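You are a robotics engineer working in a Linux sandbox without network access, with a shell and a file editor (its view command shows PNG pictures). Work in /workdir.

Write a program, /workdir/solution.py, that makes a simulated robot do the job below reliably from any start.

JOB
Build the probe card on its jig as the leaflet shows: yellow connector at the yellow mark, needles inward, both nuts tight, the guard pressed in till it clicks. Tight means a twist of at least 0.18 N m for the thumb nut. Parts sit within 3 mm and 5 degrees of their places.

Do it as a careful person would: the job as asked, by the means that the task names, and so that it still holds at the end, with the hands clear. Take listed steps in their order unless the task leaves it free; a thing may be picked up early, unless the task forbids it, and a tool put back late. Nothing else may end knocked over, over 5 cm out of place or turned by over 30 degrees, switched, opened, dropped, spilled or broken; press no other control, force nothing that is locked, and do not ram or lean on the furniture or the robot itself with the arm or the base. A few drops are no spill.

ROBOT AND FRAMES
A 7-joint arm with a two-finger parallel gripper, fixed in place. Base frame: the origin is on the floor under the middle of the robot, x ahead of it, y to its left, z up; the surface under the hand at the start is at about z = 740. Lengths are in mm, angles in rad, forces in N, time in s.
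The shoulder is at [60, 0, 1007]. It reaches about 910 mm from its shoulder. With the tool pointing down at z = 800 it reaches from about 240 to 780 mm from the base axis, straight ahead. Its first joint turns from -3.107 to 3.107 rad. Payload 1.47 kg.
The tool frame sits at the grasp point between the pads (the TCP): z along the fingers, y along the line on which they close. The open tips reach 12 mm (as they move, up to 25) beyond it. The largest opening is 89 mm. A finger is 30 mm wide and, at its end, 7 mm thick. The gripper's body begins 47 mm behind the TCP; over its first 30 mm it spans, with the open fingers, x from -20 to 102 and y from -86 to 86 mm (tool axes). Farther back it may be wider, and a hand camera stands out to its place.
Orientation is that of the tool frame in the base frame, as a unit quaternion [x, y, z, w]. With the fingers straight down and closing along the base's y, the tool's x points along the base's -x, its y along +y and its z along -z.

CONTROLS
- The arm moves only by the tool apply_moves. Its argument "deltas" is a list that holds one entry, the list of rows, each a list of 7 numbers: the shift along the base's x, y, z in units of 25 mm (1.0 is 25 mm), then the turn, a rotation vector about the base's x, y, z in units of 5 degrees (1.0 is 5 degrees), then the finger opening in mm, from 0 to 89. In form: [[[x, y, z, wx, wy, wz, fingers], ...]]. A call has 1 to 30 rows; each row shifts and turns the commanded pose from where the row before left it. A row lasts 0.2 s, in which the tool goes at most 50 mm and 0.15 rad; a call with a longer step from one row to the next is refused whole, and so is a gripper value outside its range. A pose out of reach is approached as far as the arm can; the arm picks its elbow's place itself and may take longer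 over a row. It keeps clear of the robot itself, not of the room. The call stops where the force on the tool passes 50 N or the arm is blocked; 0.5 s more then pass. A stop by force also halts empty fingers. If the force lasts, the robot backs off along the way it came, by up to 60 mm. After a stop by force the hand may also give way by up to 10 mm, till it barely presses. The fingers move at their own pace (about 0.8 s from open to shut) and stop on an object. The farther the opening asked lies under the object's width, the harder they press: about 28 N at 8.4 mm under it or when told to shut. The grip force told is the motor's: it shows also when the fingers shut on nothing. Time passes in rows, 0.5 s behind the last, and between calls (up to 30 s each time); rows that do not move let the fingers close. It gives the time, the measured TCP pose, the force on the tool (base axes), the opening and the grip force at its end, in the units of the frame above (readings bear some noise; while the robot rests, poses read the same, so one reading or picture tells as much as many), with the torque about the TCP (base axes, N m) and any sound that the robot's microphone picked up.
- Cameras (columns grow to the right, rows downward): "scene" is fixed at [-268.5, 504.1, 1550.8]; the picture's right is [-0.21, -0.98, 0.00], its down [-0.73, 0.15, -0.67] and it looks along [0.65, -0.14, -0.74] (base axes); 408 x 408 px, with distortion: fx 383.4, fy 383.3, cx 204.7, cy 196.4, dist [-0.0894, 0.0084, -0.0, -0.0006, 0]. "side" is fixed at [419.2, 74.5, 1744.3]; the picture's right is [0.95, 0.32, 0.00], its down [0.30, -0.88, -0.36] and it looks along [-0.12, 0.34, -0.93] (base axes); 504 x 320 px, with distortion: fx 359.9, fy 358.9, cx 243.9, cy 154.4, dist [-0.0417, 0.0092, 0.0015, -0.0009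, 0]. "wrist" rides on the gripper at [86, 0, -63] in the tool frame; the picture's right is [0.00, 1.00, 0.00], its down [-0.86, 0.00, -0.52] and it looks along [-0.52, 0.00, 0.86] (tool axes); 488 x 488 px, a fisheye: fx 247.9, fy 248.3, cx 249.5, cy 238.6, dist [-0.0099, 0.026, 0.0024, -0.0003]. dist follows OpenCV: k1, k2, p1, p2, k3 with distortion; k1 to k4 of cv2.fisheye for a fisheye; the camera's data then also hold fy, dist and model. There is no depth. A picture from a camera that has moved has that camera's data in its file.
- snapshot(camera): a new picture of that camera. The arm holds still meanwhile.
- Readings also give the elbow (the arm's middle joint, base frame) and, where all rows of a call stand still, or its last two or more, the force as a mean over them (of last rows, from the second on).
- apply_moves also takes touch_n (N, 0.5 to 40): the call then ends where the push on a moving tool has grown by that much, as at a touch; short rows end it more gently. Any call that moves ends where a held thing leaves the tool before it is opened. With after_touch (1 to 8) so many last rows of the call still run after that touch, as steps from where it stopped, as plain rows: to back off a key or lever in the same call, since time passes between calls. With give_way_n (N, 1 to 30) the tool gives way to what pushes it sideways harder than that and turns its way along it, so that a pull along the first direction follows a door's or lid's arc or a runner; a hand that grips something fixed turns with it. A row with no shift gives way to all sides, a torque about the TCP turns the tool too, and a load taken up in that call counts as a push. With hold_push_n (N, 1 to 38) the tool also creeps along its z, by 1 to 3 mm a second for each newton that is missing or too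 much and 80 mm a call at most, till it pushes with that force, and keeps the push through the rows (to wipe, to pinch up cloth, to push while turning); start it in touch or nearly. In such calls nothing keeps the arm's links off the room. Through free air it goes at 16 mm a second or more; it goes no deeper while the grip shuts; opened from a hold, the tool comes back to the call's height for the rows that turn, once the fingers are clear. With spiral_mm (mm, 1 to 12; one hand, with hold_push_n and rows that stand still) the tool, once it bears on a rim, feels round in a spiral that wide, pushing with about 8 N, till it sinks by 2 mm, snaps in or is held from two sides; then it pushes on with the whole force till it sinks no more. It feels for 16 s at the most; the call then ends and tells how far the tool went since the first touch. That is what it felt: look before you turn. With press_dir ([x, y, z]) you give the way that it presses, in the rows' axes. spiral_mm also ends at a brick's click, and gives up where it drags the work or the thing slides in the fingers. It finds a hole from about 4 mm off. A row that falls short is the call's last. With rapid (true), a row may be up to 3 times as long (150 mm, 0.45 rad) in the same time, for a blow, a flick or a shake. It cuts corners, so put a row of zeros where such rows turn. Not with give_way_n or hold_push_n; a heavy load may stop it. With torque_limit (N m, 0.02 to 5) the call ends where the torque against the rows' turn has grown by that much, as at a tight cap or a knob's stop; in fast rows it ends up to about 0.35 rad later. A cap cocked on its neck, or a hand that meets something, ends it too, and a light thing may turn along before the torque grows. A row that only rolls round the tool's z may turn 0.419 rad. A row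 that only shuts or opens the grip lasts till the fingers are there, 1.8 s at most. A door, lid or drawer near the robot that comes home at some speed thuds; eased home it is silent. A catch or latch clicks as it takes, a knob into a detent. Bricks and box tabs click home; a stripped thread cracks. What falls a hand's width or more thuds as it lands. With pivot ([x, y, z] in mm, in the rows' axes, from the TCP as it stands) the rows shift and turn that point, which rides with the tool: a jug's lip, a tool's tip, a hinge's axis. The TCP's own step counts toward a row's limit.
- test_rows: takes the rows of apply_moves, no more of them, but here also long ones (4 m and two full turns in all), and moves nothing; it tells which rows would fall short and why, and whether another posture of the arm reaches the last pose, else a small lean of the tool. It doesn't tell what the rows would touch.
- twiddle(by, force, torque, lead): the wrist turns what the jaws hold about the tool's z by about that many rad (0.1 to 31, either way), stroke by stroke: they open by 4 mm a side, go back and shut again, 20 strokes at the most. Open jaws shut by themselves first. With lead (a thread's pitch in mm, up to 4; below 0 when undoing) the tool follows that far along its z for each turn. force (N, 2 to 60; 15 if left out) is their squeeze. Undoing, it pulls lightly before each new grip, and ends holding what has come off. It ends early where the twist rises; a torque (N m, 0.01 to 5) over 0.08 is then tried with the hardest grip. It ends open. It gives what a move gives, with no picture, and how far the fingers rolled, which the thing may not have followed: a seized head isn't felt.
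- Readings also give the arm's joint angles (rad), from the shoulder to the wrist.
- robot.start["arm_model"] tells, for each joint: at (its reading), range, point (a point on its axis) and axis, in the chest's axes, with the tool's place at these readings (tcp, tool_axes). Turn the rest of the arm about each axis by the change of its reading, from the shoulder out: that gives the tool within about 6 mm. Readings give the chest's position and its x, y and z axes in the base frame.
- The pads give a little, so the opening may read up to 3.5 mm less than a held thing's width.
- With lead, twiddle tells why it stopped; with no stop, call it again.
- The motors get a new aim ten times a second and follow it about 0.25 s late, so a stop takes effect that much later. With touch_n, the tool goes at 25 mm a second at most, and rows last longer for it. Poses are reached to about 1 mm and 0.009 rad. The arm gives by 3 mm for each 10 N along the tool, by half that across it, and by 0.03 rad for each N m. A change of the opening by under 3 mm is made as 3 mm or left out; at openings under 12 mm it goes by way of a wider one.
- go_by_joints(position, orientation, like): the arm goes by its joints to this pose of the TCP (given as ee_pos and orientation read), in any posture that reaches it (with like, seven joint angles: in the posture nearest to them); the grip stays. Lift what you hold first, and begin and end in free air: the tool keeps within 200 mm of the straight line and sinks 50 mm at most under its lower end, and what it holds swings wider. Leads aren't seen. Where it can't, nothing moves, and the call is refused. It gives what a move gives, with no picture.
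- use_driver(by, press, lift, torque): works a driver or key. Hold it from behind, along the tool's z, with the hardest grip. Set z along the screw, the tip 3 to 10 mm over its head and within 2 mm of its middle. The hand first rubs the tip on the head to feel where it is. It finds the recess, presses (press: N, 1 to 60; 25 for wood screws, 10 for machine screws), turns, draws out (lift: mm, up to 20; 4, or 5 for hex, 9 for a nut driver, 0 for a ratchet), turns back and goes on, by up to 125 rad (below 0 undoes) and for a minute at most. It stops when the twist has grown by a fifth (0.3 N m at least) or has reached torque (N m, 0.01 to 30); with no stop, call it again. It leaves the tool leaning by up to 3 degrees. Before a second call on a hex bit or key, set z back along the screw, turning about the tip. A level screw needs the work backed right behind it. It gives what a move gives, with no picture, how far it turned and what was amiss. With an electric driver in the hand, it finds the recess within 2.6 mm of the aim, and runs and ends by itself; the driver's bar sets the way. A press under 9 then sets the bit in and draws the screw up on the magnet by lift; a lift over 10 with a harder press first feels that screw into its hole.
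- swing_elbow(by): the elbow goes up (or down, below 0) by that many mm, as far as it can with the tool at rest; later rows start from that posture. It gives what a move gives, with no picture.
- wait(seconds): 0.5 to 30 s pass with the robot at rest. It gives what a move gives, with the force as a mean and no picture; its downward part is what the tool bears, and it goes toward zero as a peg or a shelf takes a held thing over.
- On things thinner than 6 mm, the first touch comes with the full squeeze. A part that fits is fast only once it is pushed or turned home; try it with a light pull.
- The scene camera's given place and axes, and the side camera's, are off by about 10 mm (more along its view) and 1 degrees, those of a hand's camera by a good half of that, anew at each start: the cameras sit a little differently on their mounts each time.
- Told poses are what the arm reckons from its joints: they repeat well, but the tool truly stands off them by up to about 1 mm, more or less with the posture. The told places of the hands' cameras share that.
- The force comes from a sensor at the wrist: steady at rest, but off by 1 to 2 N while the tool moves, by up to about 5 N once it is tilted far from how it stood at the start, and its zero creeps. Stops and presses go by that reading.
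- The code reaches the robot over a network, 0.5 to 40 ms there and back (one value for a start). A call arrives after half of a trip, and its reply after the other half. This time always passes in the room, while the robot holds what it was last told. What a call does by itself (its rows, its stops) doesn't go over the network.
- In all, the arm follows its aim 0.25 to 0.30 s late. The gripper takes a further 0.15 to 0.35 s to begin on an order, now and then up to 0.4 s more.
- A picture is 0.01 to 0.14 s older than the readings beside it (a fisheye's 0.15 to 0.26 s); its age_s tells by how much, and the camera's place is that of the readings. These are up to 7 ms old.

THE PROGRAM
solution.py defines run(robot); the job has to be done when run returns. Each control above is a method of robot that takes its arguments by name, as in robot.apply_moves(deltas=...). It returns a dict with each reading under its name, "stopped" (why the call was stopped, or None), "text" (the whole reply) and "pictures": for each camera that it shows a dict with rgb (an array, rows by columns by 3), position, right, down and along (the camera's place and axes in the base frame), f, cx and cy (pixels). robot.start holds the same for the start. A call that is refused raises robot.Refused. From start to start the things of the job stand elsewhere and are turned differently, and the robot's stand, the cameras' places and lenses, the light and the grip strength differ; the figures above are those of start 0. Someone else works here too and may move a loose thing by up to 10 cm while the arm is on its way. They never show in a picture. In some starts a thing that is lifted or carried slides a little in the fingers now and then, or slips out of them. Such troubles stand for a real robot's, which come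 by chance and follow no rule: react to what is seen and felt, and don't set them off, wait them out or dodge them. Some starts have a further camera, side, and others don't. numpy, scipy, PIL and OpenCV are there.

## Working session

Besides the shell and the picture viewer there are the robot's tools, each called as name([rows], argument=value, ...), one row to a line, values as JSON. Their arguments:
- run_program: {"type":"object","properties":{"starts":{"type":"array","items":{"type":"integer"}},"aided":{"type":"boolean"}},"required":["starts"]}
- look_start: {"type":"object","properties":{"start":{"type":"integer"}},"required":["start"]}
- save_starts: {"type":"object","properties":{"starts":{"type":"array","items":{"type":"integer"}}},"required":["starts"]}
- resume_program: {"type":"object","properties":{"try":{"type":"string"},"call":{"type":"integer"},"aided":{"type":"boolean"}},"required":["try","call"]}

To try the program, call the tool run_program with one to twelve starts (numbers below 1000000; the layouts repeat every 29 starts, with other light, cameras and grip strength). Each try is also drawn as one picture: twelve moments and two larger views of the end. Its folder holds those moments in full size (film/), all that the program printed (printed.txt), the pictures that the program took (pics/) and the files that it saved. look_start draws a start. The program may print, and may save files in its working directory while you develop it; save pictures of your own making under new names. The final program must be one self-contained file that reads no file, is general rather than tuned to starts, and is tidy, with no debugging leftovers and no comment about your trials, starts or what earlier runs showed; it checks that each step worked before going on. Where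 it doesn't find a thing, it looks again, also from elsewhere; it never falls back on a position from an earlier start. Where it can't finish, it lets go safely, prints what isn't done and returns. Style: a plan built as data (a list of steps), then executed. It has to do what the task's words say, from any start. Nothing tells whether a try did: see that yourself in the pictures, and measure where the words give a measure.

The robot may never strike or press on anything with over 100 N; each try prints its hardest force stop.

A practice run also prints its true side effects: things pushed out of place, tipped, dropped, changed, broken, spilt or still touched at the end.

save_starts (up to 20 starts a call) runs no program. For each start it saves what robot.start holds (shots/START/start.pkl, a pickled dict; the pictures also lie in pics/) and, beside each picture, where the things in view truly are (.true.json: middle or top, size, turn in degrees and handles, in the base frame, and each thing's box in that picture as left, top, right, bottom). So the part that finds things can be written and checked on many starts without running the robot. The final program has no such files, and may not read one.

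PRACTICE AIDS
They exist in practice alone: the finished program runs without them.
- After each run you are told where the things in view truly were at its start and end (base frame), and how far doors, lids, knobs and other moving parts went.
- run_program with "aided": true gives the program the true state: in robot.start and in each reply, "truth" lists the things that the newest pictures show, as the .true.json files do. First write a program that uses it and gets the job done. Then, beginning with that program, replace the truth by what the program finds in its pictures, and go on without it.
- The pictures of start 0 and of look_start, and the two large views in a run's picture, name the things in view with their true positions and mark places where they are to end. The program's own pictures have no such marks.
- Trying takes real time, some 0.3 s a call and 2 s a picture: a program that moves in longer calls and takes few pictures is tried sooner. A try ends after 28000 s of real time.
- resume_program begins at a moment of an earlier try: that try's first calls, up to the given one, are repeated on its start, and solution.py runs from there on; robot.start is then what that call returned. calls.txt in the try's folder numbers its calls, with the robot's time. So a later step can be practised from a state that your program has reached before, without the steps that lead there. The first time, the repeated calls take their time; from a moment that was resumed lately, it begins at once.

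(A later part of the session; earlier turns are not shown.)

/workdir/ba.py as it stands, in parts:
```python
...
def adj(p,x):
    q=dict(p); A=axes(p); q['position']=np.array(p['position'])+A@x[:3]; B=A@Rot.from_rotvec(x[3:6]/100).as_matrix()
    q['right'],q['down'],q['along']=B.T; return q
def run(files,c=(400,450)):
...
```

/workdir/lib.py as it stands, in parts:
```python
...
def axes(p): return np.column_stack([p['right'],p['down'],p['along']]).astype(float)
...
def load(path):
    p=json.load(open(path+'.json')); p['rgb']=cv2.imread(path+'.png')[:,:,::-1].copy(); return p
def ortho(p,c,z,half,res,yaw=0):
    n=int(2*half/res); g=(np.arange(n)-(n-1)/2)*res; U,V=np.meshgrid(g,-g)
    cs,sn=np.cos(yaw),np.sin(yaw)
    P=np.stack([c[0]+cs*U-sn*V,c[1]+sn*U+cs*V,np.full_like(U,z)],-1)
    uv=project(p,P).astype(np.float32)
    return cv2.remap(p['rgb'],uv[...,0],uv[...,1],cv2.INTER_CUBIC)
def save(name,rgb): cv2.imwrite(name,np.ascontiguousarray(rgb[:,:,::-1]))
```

run_program(starts=[0], aided=true)

```text
start 0: the program ran to its end; ended at 166 s after 109 calls; force stops 0; side effects: none; picture: runs/006_start0/film.png
truly, at the start (base frame, mm): probe board middle [244.0, 630.0, 751.0], turned 54.0 degrees; red probe middle [186.0, 457.0, 749.0], turned 35.0 degrees; white probe middle [416.0, 307.0, 749.0], turned -152.0 degrees; red probe middle [191.0, 393.0, 749.0], turned 49.0 degrees; white probe middle [430.0, 145.0, 749.0], turned 131.0 degrees; red probe middle [154.0, 513.0, 749.0], turned 33.0 degrees; white probe middle [419.0, 240.0, 749.0], turned 8.0 degrees; red probe middle [110.0, 547.0, 749.0], turned 48.0 degrees; white probe middle [502.0, 185.0, 749.0], turned -11.0 degrees; clamp ring middle [603.0, 313.0, 744.0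], turned -169.0 degrees; thumb nut middle [239.0, 436.0, 747.0], turned 79.0 degrees; thumb nut middle [326.0, 275.0, 747.0], turned 169.0 degrees; needle guard middle [290.0, 359.0, 753.0], turned 116.0 degrees
truly, at the end (base frame, mm): probe board middle [244.0, 630.0, 751.0], turned 54.0 degrees; red probe middle [186.0, 457.0, 749.0], turned 35.0 degrees; white probe middle [416.0, 307.0, 749.0], turned -152.0 degrees; red probe middle [191.0, 393.0, 749.0], turned 49.0 degrees; white probe middle [430.0, 145.0, 749.0], turned 131.0 degrees; red probe middle [154.0, 513.0, 749.0], turned 33.0 degrees; white probe middle [419.0, 240.0, 749.0], turned 8.0 degrees; red probe middle [110.0, 547.0, 749.0], turned 48.0 degrees; white probe middle [502.0, 185.0, 749.0], turned -11.0 degrees; clamp ring middle [603.0, 313.0, 744.0], turned -169.0 degrees; thumb nut middle [239.0, 436.0, 747.0], turned 79.0 degrees; thumb nut middle [326.0, 275.0, 747.0], turned 169.0 degrees; needle guard middle [290.0, 359.0, 753.0], turned 116.0 degrees; probe card leaflet middle [588.0, 676.0, 873.0], turned -39.0 degrees; paste pot middle [120.0, 728.0, 758.0], turned -45.0 degrees
 [1.028, 0.658, -0.22, 1.309, 0.271, 1.246, -1.377] 132.0
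2mm [-2.1  -1.95  0.  ] [0. 0. 0.] | err [-0.02 -1.11  0.18] [ 0.03 -0.28 -0.22] | pos [439.7, 499.9, 902.8] [1.03, 0.646, -0.22, 1.328, 0.269, 1.239, -1.379] 133.4
2mm [2.5  2.25 0.  ] [0. 0. 0.] | err [-0.62 -1.46  0.18] [-0.07 -0.22 -0.21] | pos [441.6, 501.8, 902.8] [1.028, 0.658, -0.218, 1.307, 0.269, 1.246, -1.377] 134.8
2mm [-2.1  -1.95  0.  ] [0. 0. 0.] | err [ 0.08 -1.11 -0.02] [-0.07 -0.22 -0.21] | pos [440.2, 500.2, 902.6] [1.03, 0.648, -0.218, 1.323, 0.269, 1.241, -1.379] 136.1
slow [0. 0. 6.] [0. 0. 0.] | err [ 0.18 -1.01  0.38] [ 0.03 -0.28 -0.22] | pos [440.3, 500.3, 909.0] [1.028, 0.644, -0.218, 1.312, 0.265, 1.255, -1.375] 139.7
slow [ 0.  0. -6.] [0. 0. 0.] | err [ 0.18 -1.21 -0.02] [ 0.03 -0.28 -0.22] | pos [440.3, 500.1, 902.6] [1.026, 0.648, -0.216, 1.325, 0.267, 1.239, -1.377] 143.2
slow [0. 0. 6.] [0. 0. 0.] | err [-0.72 -0.91  0.28] [ 0.03 -0.28 -0.22] | pos [439.4, 500.4, 908.9] [1.026, 0.642, -0.215, 1.316, 0.264, 1.253, -1.374] 146.8
slow [ 0.  0. -6.] [0. 0. 0.] | err [-0.62 -1.11 -0.12] [ 0.03 -0.28 -0.22] | pos [439.5, 500.2, 902.5] [1.026, 0.646, -0.213, 1.328, 0.265, 1.237, -1.375] 150.3
slow [0. 0. 6.] [0. 0. 0.] | err [ 0.08 -1.01  0.48] [ 0.03 -0.28 -0.22] | pos [440.2, 500.3, 909.1] [1.023, 0.642, -0.211, 1.314, 0.262, 1.253, -1.374] 153.8
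slow [ 0.  0. -6.] [0. 0. 0.] | err [-0.62 -1.51 -0.22] [ 0.03 -0.28 -0.22] | pos [439.5, 499.8, 902.4] [1.023, 0.644, -0.209, 1.328, 0.262, 1.236, -1.375] 157.4
touch [0.3 0.  6. ] [0. 0. 0.] | err [-0.52 -0.91  0.48] [ 0.03 -0.28 -0.22] | pos [439.9, 500.4, 909.1] [1.021, 0.642, -0.208, 1.314, 0.26, 1.253, -1.372] 158.8
touch [ 0.3  0.  -6. ] [0. 0. 0.] | err [-0.42 -0.91  0.18] [ 0.03 -0.28 -0.22] | pos [440.3, 500.4, 902.8] [1.021, 0.648, -0.206, 1.323, 0.26, 1.239, -1.374] 160.2
touch [0.3 0.  6. ] [0. 0. 0.] | err [-0.12 -1.31 -0.32] [ 0.03 -0.28 -0.22] | pos [440.9, 500.0, 908.3] [1.018, 0.644, -0.206, 1.312, 0.258, 1.253, -1.372] 161.6
touch [ 0.3  0.  -6. ] [0. 0. 0.] | err [-0.42 -1.41  0.38] [ 0.03 -0.28 -0.22] | pos [440.9, 499.9, 903.0] [1.018, 0.648, -0.202, 1.321, 0.258, 1.239, -1.374] 163.0
touch [0.3 0.  6. ] [0. 0. 0.] | err [-0.52 -0.91  0.38] [ 0.03 -0.28 -0.22] | pos [441.1, 500.4, 909.0] [1.016, 0.644, -0.202, 1.309, 0.257, 1.255, -1.37] 164.4
touch [ 0.3  0.  -6. ] [0. 0. 0.] | err [-0.42 -0.91  0.18] [-0.07 -0.22 -0.21] | pos [441.5, 500.4, 902.8] [1.037, 0.654, -0.234, 1.316, 0.278, 1.246, -1.384] 165.8
```

```bash
cd /workdir; head -92 runs/006_start0/printed.txt | sed 's/| pos \[[^]]*\]//'
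```

```text
far [  52.7  309.6 -138.3] [  0.   0. -60.] | err [0.2 0.1 0.3] [-0.08 -0.2   0.07]  [1.178, 0.473, -0.29, 1.682, 0.154, 1.011, -1.264] 3.2
big [  4.11  -6.91 -13.77] [-2.9   1.88  2.48] | err [-0.21  0.21  0.27] [-0.09 -0.02 -0.1 ]  [1.152, 0.524, -0.278, 1.63, 0.15, 1.073, -1.314] 4.7
big [3.2  6.88 1.31] [ 2.61  1.9  -2.98] | err [0.69 0.22 0.56] [-0.01 -0.08  0.27]  [1.119, 0.536, -0.264, 1.611, 0.211, 1.07, -1.314] 6.3
big [ 10.72 -13.99   6.89] [-1.95  2.18  0.25] | err [ 0.47 -0.19  0.27] [-0.01 -0.34 -0.06]  [1.086, 0.548, -0.265, 1.56, 0.208, 1.154, -1.34] 7.8
big [ -6.01  -2.32 -14.15] [-2.25  1.02  0.88] | err [ 0.48 -0.07  0.62] [ 0.24 -0.31 -0.24]  [1.087, 0.578, -0.258, 1.552, 0.197, 1.173, -1.337] 9.4
big [ 3.46 -3.49 14.92] [2.89 1.11 0.9 ] | err [0.02 0.32 0.31] [-0.14 -0.11  0.08]  [1.054, 0.543, -0.243, 1.562, 0.225, 1.18, -1.393] 10.9
big [  5.65  -3.33 -10.95] [ 1.33  0.15 -1.14] | err [-0.04 -0.14  0.45] [-0.1  -0.03  0.04]  [1.035, 0.545, -0.239, 1.593, 0.25, 1.134, -1.407] 12.5
big [-0.42 11.68 13.02] [-0.85  0.43 -1.07] | err [0.39 0.37 0.33] [-0.11  0.25  0.08]  [1.035, 0.574, -0.234, 1.504, 0.248, 1.208, -1.367] 14.0
big [ 2.83 -4.86 -3.25] [ 2.34 -1.64  0.74] | err [ 0.46 -0.37  0.18] [ 0.21 -0.02 -0.12]  [1.033, 0.527, -0.234, 1.597, 0.251, 1.112, -1.401] 15.6
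bigT [-12.48   9.98   8.61] [0. 0. 0.] | err [0.74 0.05 0.37] [ 0.05 -0.06 -0.11]  [1.054, 0.515, -0.225, 1.588, 0.244, 1.126, -1.367] 17.1
bigT [ -7.82  11.29 -13.24] [0. 0. 0.] | err [ 0.56 -0.34  0.01] [ 0.11  0.04 -0.11]  [1.098, 0.546, -0.253, 1.587, 0.272, 1.103, -1.363] 18.7
bigT [ -4.92 -10.49  -1.49] [0. 0. 0.] | err [ 0.67 -0.25  0.5 ] [ 0.05 -0.06 -0.11]  [1.1, 0.51, -0.255, 1.646, 0.267, 1.08, -1.37] 20.2
bigT [  8.89  -8.08 -13.44] [0. 0. 0.] | err [-0.02 -0.07  0.54] [ 0.11  0.04 -0.11]  [1.08, 0.524, -0.253, 1.663, 0.274, 1.051, -1.396] 21.8
bigT [ -2.86  -9.04 -12.28] [0. 0. 0.] | err [0.65 0.28 0.52] [ 0.11  0.04 -0.11]  [1.077, 0.515, -0.25, 1.716, 0.276, 1.009, -1.408] 23.3
bigT [ 2.41 -6.04  5.16] [0. 0. 0.] | err [-0.06  0.52  0.76] [ 0.11  0.04 -0.11]  [1.072, 0.497, -0.253, 1.726, 0.271, 1.016, -1.415] 24.9
bigT [-9.01 13.26 -4.05] [0. 0. 0.] | err [ 0.25 -0.05  0.61] [ 0.21 -0.02 -0.12]  [1.086, 0.515, -0.239, 1.71, 0.272, 1.009, -1.389] 26.4
bigT [-11.84   3.87  12.81] [0. 0. 0.] | err [0.89 0.38 0.99] [ 0.05 -0.06 -0.11]  [1.103, 0.483, -0.236, 1.719, 0.26, 1.028, -1.36] 28.0
bigT1 [-1.79 13.64 -0.  ] [0. 0. 0.] | err [0.18 0.04 0.4 ] [ 0.01  0.1  -0.1 ]  [1.108, 0.513, -0.227, 1.674, 0.26, 1.04, -1.34] 29.4
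bigT1 [-2.24  3.61 14.85] [0. 0. 0.] | err [ 0.32 -0.37  1.04] [ 0.06 -0.06 -0.01]  [1.11, 0.497, -0.225, 1.651, 0.25, 1.077, -1.325] 30.7
bigT1 [13.47 -1.2   7.73] [0. 0. 0.] | err [ 0.35 -0.07  0.81] [ 0.05 -0.06 -0.11]  [1.087, 0.513, -0.225, 1.604, 0.25, 1.11, -1.339] 32.0
bigT1 [-0.08  0.88  8.57] [0. 0. 0.] | err [ 0.23 -0.15  0.74] [ 0.05 -0.06 -0.11]  [1.087, 0.506, -0.225, 1.59, 0.244, 1.131, -1.333] 33.4
bigT1 [-2.56  7.03  6.33] [0. 0. 0.] | err [ 0.09 -0.08  0.7 ] [ 0.05 -0.06 -0.11]  [1.091, 0.513, -0.22, 1.56, 0.241, 1.152, -1.318] 34.8
bigT1 [ 12.96 -11.55   6.87] [0. 0. 0.] | err [ 0.43 -0.13  1.33] [ 0.05 -0.06 -0.11]  [1.066, 0.503, -0.225, 1.553, 0.239, 1.171, -1.344] 36.1
bigT1 [ 12.82  14.04 -14.56] [0. 0. 0.] | err [ 0.4  -0.37  0.29] [ 0.01  0.1  -0.1 ]  [1.047, 0.586, -0.215, 1.468, 0.25, 1.176, -1.347] 37.5
bigT1 [10.91 14.44 13.72] [0. 0. 0.] | err [ 0.2  -1.    0.88] [ 0.21 -0.02 -0.12]  [1.056, 0.644, -0.246, 1.337, 0.272, 1.253, -1.349] 38.8
z+small [-0.42  0.57  3.  ] [0. 0. 0.] | err [ 0.92 -0.57  0.88] [ 0.21 -0.02 -0.12]  [1.054, 0.646, -0.246, 1.325, 0.271, 1.262, -1.346] 40.2
z+small [ 0.47  0.39 -3.  ] [0. 0. 0.] | err [0.55 0.14 0.68] [ 0.21 -0.02 -0.12]  [1.054, 0.651, -0.244, 1.325, 0.271, 1.257, -1.346] 41.5
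z+small [-0.02 -0.32  3.  ] [0. 0. 0.] | err [0.57 0.57 0.88] [ 0.11  0.04 -0.11]  [1.054, 0.649, -0.243, 1.319, 0.271, 1.264, -1.344] 42.9
z+small [ 0.36  0.51 -3.  ] [0. 0. 0.] | err [ 0.31 -0.24  0.38] [ 0.01  0.1  -0.1 ]  [1.052, 0.653, -0.243, 1.323, 0.271, 1.257, -1.346] 44.2
z+small [-0.28  0.05  3.  ] [0. 0. 0.] | err [ 0.69 -0.29  0.68] [ 0.11  0.04 -0.11]  [1.052, 0.649, -0.243, 1.319, 0.269, 1.264, -1.344] 45.6
z+small [-0.07  0.52 -3.  ] [0. 0. 0.] | err [ 0.26 -0.21  0.58] [ 0.21 -0.02 -0.12]  [1.052, 0.653, -0.239, 1.323, 0.269, 1.257, -1.344] 46.9
z+small [-0.55  0.28  3.  ] [0. 0. 0.] | err [ 1.01 -0.69  0.48] [ 0.11  0.04 -0.11]  [1.052, 0.649, -0.239, 1.318, 0.267, 1.265, -1.342] 48.3
z+small [ 0.14 -0.57 -3.  ] [0. 0. 0.] | err [0.67 0.08 0.68] [ 0.21 -0.02 -0.12]  [1.051, 0.651, -0.239, 1.325, 0.269, 1.257, -1.344] 49.6
z+small [ 0.26 -0.58  3.  ] [0. 0. 0.] | err [ 0.11 -0.44  1.08] [ 0.11  0.04 -0.11]  [1.051, 0.646, -0.239, 1.325, 0.267, 1.262, -1.342] 51.0
z+small [ 0.31  0.02 -3.  ] [0. 0. 0.] | err [ 0.1  -0.45  0.58] [ 0.11  0.04 -0.11]  [1.051, 0.649, -0.237, 1.328, 0.267, 1.255, -1.344] 52.3
z+small [ 0.51 -0.52  3.  ] [0. 0. 0.] | err [ 0.59 -0.03  0.68] [ 0.21 -0.02 -0.12]  [1.047, 0.648, -0.237, 1.321, 0.265, 1.264, -1.344] 53.7
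z+small [ 0.41 -0.52 -3.  ] [0. 0. 0.] | err [ 0.18 -0.41  0.68] [ 0.21 -0.02 -0.12]  [1.047, 0.648, -0.236, 1.33, 0.265, 1.255, -1.346] 55.0
x [0.25 0.   0.  ] [0. 0. 0.] | err [-0.07 -0.41  0.58] [ 0.21 -0.02 -0.12]  [1.047, 0.648, -0.236, 1.33, 0.265, 1.255, -1.346] 56.4
x [0.25 0.   0.  ] [0. 0. 0.] | err [-0.42 -0.41  0.58] [ 0.11  0.04 -0.11]  [1.047, 0.648, -0.236, 1.33, 0.265, 1.255, -1.346] 57.7
x [0.25 0.   0.  ] [0. 0. 0.] | err [ 0.23 -0.41  0.58] [ 0.11  0.04 -0.11]  [1.045, 0.649, -0.236, 1.328, 0.265, 1.257, -1.347] 59.1
x [0.25 0.   0.  ] [0. 0. 0.] | err [-0.02 -0.41  0.58] [ 0.21 -0.02 -0.12]  [1.045, 0.649, -0.236, 1.328, 0.265, 1.257, -1.347] 60.4
x [0.25 0.   0.  ] [0. 0. 0.] | err [-0.17 -0.41  0.68] [ 0.21 -0.02 -0.12]  [1.045, 0.649, -0.236, 1.328, 0.265, 1.257, -1.347] 61.8
x [0.25 0.   0.  ] [0. 0. 0.] | err [-0.52 -0.41  0.68] [ 0.21 -0.02 -0.12]  [1.045, 0.649, -0.236, 1.328, 0.265, 1.257, -1.347] 63.1
x [0.25 0.   0.  ] [0. 0. 0.] | err [-0.47 -0.11  0.78] [ 0.21 -0.02 -0.12]  [1.045, 0.651, -0.236, 1.325, 0.265, 1.257, -1.347] 64.5
x [0.25 0.   0.  ] [0. 0. 0.] | err [-0.72 -0.11  0.78] [ 0.21 -0.02 -0.12]  [1.045, 0.651, -0.236, 1.325, 0.265, 1.257, -1.347] 65.8
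x [0.25 0.   0.  ] [0. 0. 0.] | err [ 0.23 -0.51  0.78] [ 0.11  0.04 -0.11]  [1.044, 0.653, -0.236, 1.321, 0.265, 1.258, -1.347] 67.2
x [0.25 0.   0.  ] [0. 0. 0.] | err [-0.02 -0.51  0.78] [ 0.21 -0.02 -0.12]  [1.044, 0.653, -0.236, 1.321, 0.265, 1.258, -1.347] 68.5
x [0.25 0.   0.  ] [0. 0. 0.] | err [-0.27 -0.51  0.78] [ 0.21 -0.02 -0.12]  [1.044, 0.653, -0.236, 1.321, 0.265, 1.258, -1.347] 69.9
x [0.25 0.   0.  ] [0. 0. 0.] | err [-0.52 -0.51  0.78] [ 0.21 -0.02 -0.12]  [1.044, 0.653, -0.236, 1.321, 0.265, 1.258, -1.347] 71.2
y [0.   0.25 0.  ] [0. 0. 0.] | err [-0.32  0.34  0.68] [ 0.11  0.04 -0.11]  [1.042, 0.656, -0.236, 1.314, 0.265, 1.26, -1.347] 72.6
y [0.   0.25 0.  ] [0. 0. 0.] | err [-0.32  0.09  0.68] [ 0.11  0.04 -0.11]  [1.042, 0.656, -0.236, 1.314, 0.265, 1.26, -1.347] 73.9
y [0.   0.25 0.  ] [0. 0. 0.] | err [-0.32 -0.16  0.68] [ 0.11  0.04 -0.11]  [1.042, 0.656, -0.236, 1.314, 0.265, 1.26, -1.347] 75.3
y [0.   0.25 0.  ] [0. 0. 0.] | err [-0.32 -0.41  0.68] [ 0.11  0.04 -0.11]  [1.042, 0.656, -0.236, 1.314, 0.265, 1.26, -1.347] 76.6
y [0.   0.25 0.  ] [0. 0. 0.] | err [-0.32 -0.66  0.68] [ 0.11  0.04 -0.11]  [1.042, 0.656, -0.236, 1.314, 0.265, 1.26, -1.347] 78.0
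y [0.   0.25 0.  ] [0. 0. 0.] | err [-0.12  0.09  0.68] [ 0.11  0.04 -0.11]  [1.042, 0.66, -0.234, 1.309, 0.267, 1.264, -1.346] 79.3
y [0.   0.25 0.  ] [0. 0. 0.] | err [-0.12 -0.16  0.68] [ 0.11  0.04 -0.11]  [1.042, 0.66, -0.234, 1.309, 0.267, 1.264, -1.346] 80.7
y [0.   0.25 0.  ] [0. 0. 0.] | err [-0.12 -0.41  0.68] [ 0.11  0.04 -0.11]  [1.042, 0.66, -0.234, 1.309, 0.267, 1.264, -1.346] 82.0
y [0.   0.25 0.  ] [0. 0. 0.] | err [-0.12 -0.66  0.68] [ 0.11  0.04 -0.11]  [1.042, 0.66, -0.234, 1.309, 0.267, 1.264, -1.346] 83.4
y [0.   0.25 0.  ] [0. 0. 0.] | err [-0.12 -0.91  0.68] [ 0.11  0.04 -0.11]  [1.042, 0.66, -0.234, 1.309, 0.267, 1.264, -1.346] 84.7
y [0.   0.25 0.  ] [0. 0. 0.] | err [-0.12 -0.16  0.78] [ 0.11  0.04 -0.11]  [1.042, 0.665, -0.234, 1.304, 0.267, 1.265, -1.344] 86.1
y [0.   0.25 0.  ] [0. 0. 0.] | err [-0.02 -0.51  0.88] [ 0.11  0.04 -0.11]  [1.042, 0.663, -0.234, 1.304, 0.267, 1.265, -1.344] 87.4
z [0.   0.   0.25] [0. 0. 0.] | err [-0.12 -0.51  0.63] [ 0.11  0.04 -0.11]  [1.042, 0.663, -0.234, 1.304, 0.267, 1.265, -1.344] 88.8
z [0.   0.   0.25] [0. 0. 0.] | err [-0.12 -0.51  0.38] [ 0.11  0.04 -0.11]  [1.042, 0.663, -0.234, 1.304, 0.267, 1.265, -1.344] 90.1
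z [0.   0.   0.25] [0. 0. 0.] | err [-0.22 -0.61  0.73] [ 0.21 -0.02 -0.12]  [1.042, 0.663, -0.234, 1.302, 0.265, 1.267, -1.344] 91.5
z [0.   0.   0.25] [0. 0. 0.] | err [-0.22 -0.61  0.48] [ 0.11  0.04 -0.11]  [1.042, 0.663, -0.234, 1.302, 0.265, 1.267, -1.344] 92.8
z [0.   0.   0.25] [0. 0. 0.] | err [-0.22 -0.61  0.23] [ 0.11  0.04 -0.11]  [1.042, 0.663, -0.234, 1.302, 0.265, 1.267, -1.344] 94.2
z [0.   0.   0.25] [0. 0. 0.] | err [-0.22 -0.61 -0.02] [ 0.11  0.04 -0.11]  [1.042, 0.663, -0.234, 1.302, 0.265, 1.267, -1.344] 95.5
z [0.   0.   0.25] [0. 0. 0.] | err [-0.12 -0.81  0.23] [ 0.11  0.04 -0.11]  [1.042, 0.661, -0.234, 1.302, 0.265, 1.267, -1.344] 96.9
z [0.   0.   0.25] [0. 0. 0.] | err [-0.12 -0.81 -0.02] [ 0.11  0.04 -0.11]  [1.042, 0.661, -0.234, 1.302, 0.265, 1.267, -1.344] 98.2
z [0.   0.   0.25] [0. 0. 0.] | err [-0.12 -0.81 -0.27] [ 0.11  0.04 -0.11]  [1.042, 0.661, -0.234, 1.302, 0.265, 1.267, -1.344] 99.6
z [0.   0.   0.25] [0. 0. 0.] | err [-0.32 -0.51  0.58] [ 0.21 -0.02 -0.12]  [1.042, 0.661, -0.232, 1.3, 0.265, 1.271, -1.342] 101.0
z [0.   0.   0.25] [0. 0. 0.] | err [-0.22 -0.51  0.23] [ 0.11  0.04 -0.11]  [1.042, 0.661, -0.232, 1.3, 0.265, 1.271, -1.344] 102.3
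z [0.   0.   0.25] [0. 0. 0.] | err [-0.32 -0.51 -0.02] [ 0.11  0.04 -0.11]  [1.042, 0.661, -0.232, 1.3, 0.265, 1.271, -1.344] 103.7
rx [0. 0. 0.] [0.2 0.  0. ] | err [-0.22 -0.51 -0.02] [-0.09  0.04 -0.11]  [1.042, 0.661, -0.232, 1.3, 0.265, 1.271, -1.344] 105.0
rx [0. 0. 0.] [0.2 0.  0. ] | err [-0.32 -0.51 -0.02] [-0.29  0.04 -0.11]  [1.042, 0.661, -0.232, 1.3, 0.265, 1.271, -1.344] 106.3
rx [0. 0. 0.] [0.2 0.  0. ] | err [-0.32 -0.61 -0.02] [-0.03 -0.08 -0.04]  [1.04, 0.653, -0.232, 1.316, 0.269, 1.257, -1.347] 107.7
rx [0. 0. 0.] [0.2 0.  0. ] | err [-0.32 -0.61 -0.02] [-0.23 -0.08 -0.04]  [1.04, 0.653, -0.232, 1.316, 0.269, 1.257, -1.347] 109.1
rx [0. 0. 0.] [0.2 0.  0. ] | err [-0.42 -0.71 -0.12] [ 0.02 -0.21 -0.07]  [1.04, 0.646, -0.23, 1.33, 0.272, 1.243, -1.351] 110.4
rx [0. 0. 0.] [0.2 0.  0. ] | err [-0.42 -0.71 -0.02] [-0.18 -0.21 -0.07]  [1.04, 0.646, -0.23, 1.33, 0.272, 1.243, -1.351] 111.8
rx [0. 0. 0.] [0.2 0.  0. ] | err [-0.42 -0.71 -0.02] [-0.38 -0.21 -0.07]  [1.04, 0.646, -0.23, 1.33, 0.272, 1.243, -1.351] 113.1
rx [0. 0. 0.] [0.2 0.  0. ] | err [-0.42 -0.81 -0.02] [ 0.03 -0.29 -0.11]  [1.04, 0.637, -0.229, 1.344, 0.276, 1.229, -1.356] 114.5
rz [0. 0. 0.] [0.  0.  0.2] | err [-0.42 -0.81 -0.02] [ 0.03 -0.29 -0.31]  [1.04, 0.637, -0.229, 1.344, 0.276, 1.229, -1.356] 115.8
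rz [0. 0. 0.] [0.  0.  0.2] | err [-0.42 -0.71 -0.12] [ 0.07 -0.31  0.05]  [1.038, 0.639, -0.227, 1.342, 0.274, 1.23, -1.363] 117.2
rz [0. 0. 0.] [0.  0.  0.2] | err [-0.42 -0.71 -0.02] [ 0.07 -0.31 -0.15]  [1.038, 0.639, -0.227, 1.342, 0.274, 1.23, -1.363] 118.5
rz [0. 0. 0.] [0.  0.  0.2] | err [-0.42 -0.71 -0.12] [-0.   -0.27  0.07]  [1.037, 0.639, -0.225, 1.34, 0.272, 1.232, -1.372] 119.9
rz [0. 0. 0.] [0.  0.  0.2] | err [-0.52 -0.71 -0.02] [-0.   -0.27 -0.13]  [1.037, 0.639, -0.225, 1.34, 0.272, 1.232, -1.372] 121.2
rz [0. 0. 0.] [0.  0.  0.2] | err [-0.52 -0.71 -0.02] [-0.   -0.27 -0.33]  [1.037, 0.639, -0.225, 1.34, 0.272, 1.232, -1.372] 122.6
rz [0. 0. 0.] [0.  0.  0.2] | err [-0.52 -0.71 -0.12] [-0.07 -0.22 -0.01]  [1.037, 0.641, -0.223, 1.339, 0.271, 1.234, -1.379] 123.9
rz [0. 0. 0.] [0.  0.  0.2] | err [-0.52 -0.71 -0.02] [ 0.03 -0.28 -0.22]  [1.037, 0.641, -0.223, 1.339, 0.271, 1.234, -1.379] 125.3
2mm [2.5  2.25 0.  ] [0. 0. 0.] | err [-0.32 -1.16  0.08] [ 0.03 -0.28 -0.22]  [1.031, 0.653, -0.223, 1.318, 0.272, 1.243, -1.379] 126.6
2mm [-2.1  -1.95  0.  ] [0. 0. 0.] | err [-0.72 -0.91  0.28] [ 0.03 -0.28 -0.22]  [1.035, 0.641, -0.223, 1.335, 0.271, 1.236, -1.379] 128.0
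2mm [2.5  2.25 0.  ] [0. 0. 0.] | err [-0.42 -1.16  0.18] [ 0.03 -0.28 -0.22]  [1.03, 0.654, -0.222, 1.314, 0.271, 1.244, -1.379] 129.3
```

```bash
cd /workdir; cat > ba2.py <<'E'
from ba import *
files=[f[:-4] for f in sorted(glob.glob('runs/005_start0/pics/*wrist.png'))][2:-4]+['runs/004_start0/pics/%03d_wrist'%i for i in (27,30,33,35,39,41,45,47,50,52,56,58,62,64)]
ps,F,M=run(files)
loc=[F[i][2]@axes(ps[i]) for i in range(len(ps))]
a=np.array([loc[i][k] for i,j,k,l in M]); b=np.array([loc[j][l] for i,j,k,l in M])
keep=np.array([np.linalg.norm(np.array(ps[i]['position'])-ps[j]['position'])>15 for i,j,k,l in M]); M=M[keep];a=a[keep];b=b[keep]
def res(x):
    qs=[adj(p,x[:6]+(x[6+6*i:12+6*i] if len(x)>6 else 0)) for i,p in enumerate(ps)]
    A=np.array([axes(q) for q in qs]); O=np.array([q['position'] for q in qs])
    u=np.einsum('nij,nj->ni',A[M[:,0]],a); v=np.einsum('nij,nj->ni',A[M[:,1]],b); t=O[M[:,0]]-O[M[:,1]]; t/=np.linalg.norm(t,axis=1,keepdims=True)
    e=np.sum(t*np.cross(u,v),1)/np.sqrt(np.sum(np.cross(t,u)**2,1)+np.sum(np.cross(t,v)**2,1))*248
    return np.r_[e,x[:3]/30,x[3:6]/5,(x[6:].reshape(-1,6)/[1,1,1,.2,.2,.2]).ravel()]
r=least_squares(res,np.zeros(6),loss='soft_l1',f_scale=.5); print(r.x,np.median(np.abs(r.fun)),np.median(np.abs(res(np.zeros(6)))))
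r=least_squares(res,np.r_[r.x,np.zeros(6*len(ps))],loss='cauchy',f_scale=.5,max_nfev=30); 
for f,x in zip(['all']+files,r.x.reshape(-1,6)): print(f[5:8],f[-9:-6],x)
print(np.median(np.abs(r.fun)))
pickle.dump({f[5:8]+f[-9:-6]:adj(p,r.x[:6]+r.x[6+6*i:12+6*i]) for i,(f,p) in enumerate(zip(files,ps))},open('tmp/cal0.pkl','wb'))
E
time python3 ba2.py
```

```text
3425
[  0.14  11.32 -21.94  -0.41   0.77   0.04] 0.5483941828569676 1.0288442781294653
  [ 0.78  1.88 -6.24 -0.4   0.57 -0.1 ]
005 004 [-0.08  0.04  0.66  0.    0.01  0.02]
005 007 [-0.01  0.13  0.61  0.02 -0.    0.01]
005 042 [-0.33  0.17  0.11  0.04 -0.02  0.13]
005 044 [-0.13  0.08 -0.14 -0.02  0.   -0.02]
005 047 [-0.08  0.18 -0.73 -0.03  0.08  0.01]
005 049 [ 0.   -0.09 -0.81  0.25  0.01  0.09]
005 052 [ 0.33 -0.41 -0.16  0.   -0.37 -0.02]
005 054 [-0.96  0.2  -0.1   0.01 -0.04  0.01]
005 058 [ 0.27  0.47 -0.58 -0.03 -0.56 -0.01]
005 061 [-0.49  0.07 -0.53  0.01 -0.02  0.03]
005 063 [-0.37  0.11 -0.4  -0.01 -0.02 -0.03]
005 066 [ 0.15  0.03  0.06  0.02  0.   -0.01]
005 068 [-0.23  0.12 -0.02 -0.02 -0.02 -0.02]
005 070 [-0.22 -0.14  0.17 -0.05 -0.02 -0.04]
005 073 [-0.16 -0.1   0.17  0.03 -0.06  0.06]
005 075 [ 0.22 -0.33  0.01  0.01 -0.3  -0.02]
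005 077 [-0.43 -0.2   0.2   0.02  0.02  0.04]
005 082 [-0.25  0.07  0.09 -0.04 -0.05 -0.01]
004 027 [-0.19  0.1  -0.12 -0.01  0.17 -0.04]
004 030 [ 1.11 -0.03  0.68  0.49  0.04 -0.07]
004 033 [ 0.86 -0.42  0.8   0.79  0.21 -0.01]
004 035 [ 0.55 -0.06 -0.05 -0.03  0.05  0.01]
004 039 [ 0.34  1.04 -0.17 -0.05 -0.01  0.12]
004 041 [ 0.07 -0.71 -0.19  0.02  0.02 -0.04]
004 045 [ 0.69  0.24  0.17 -0.01  0.05 -0.01]
004 047 [ 0.2   0.07  0.05  0.01  0.02 -0.01]
004 050 [ 0.16  0.05 -0.26 -0.03 -0.04  0.33]
004 052 [-0.03  0.24 -0.31 -0.02  0.   -0.3 ]
004 056 [ 0.1  -0.06  0.73  0.01  0.02  0.02]
004 058 [-0.16 -0.45  0.39  0.02 -0.01  0.01]
004 062 [ 0.61 -1.55  0.12  0.01  0.    0.  ]
004 064 [-0.08 -1.27  0.02  0.01 -0.   -0.01]
0.268268617647094
real	0m13.475s
user	0m20.126s
sys	0m0.285s
```

```bash
cd /workdir; python3 - <<'E'
from lib import *
C=pickle.load(open('tmp/cal0.pkl','rb'))
save('tmp/a.png',np.vstack([np.hstack([ortho(C[k],(244,630),743,100,0.27,np.radians(54)) for k in ks]) for ks in (('005068','005077'),('005061','005082'))]))
save('tmp/b.png',np.vstack([np.hstack([ortho(C[k],(405,468),756,120,0.33,np.radians(-41)) for k in ks]) for ks in (('005042','005044'),('005047','005052'))]))
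E
```

```text
(no output)
```

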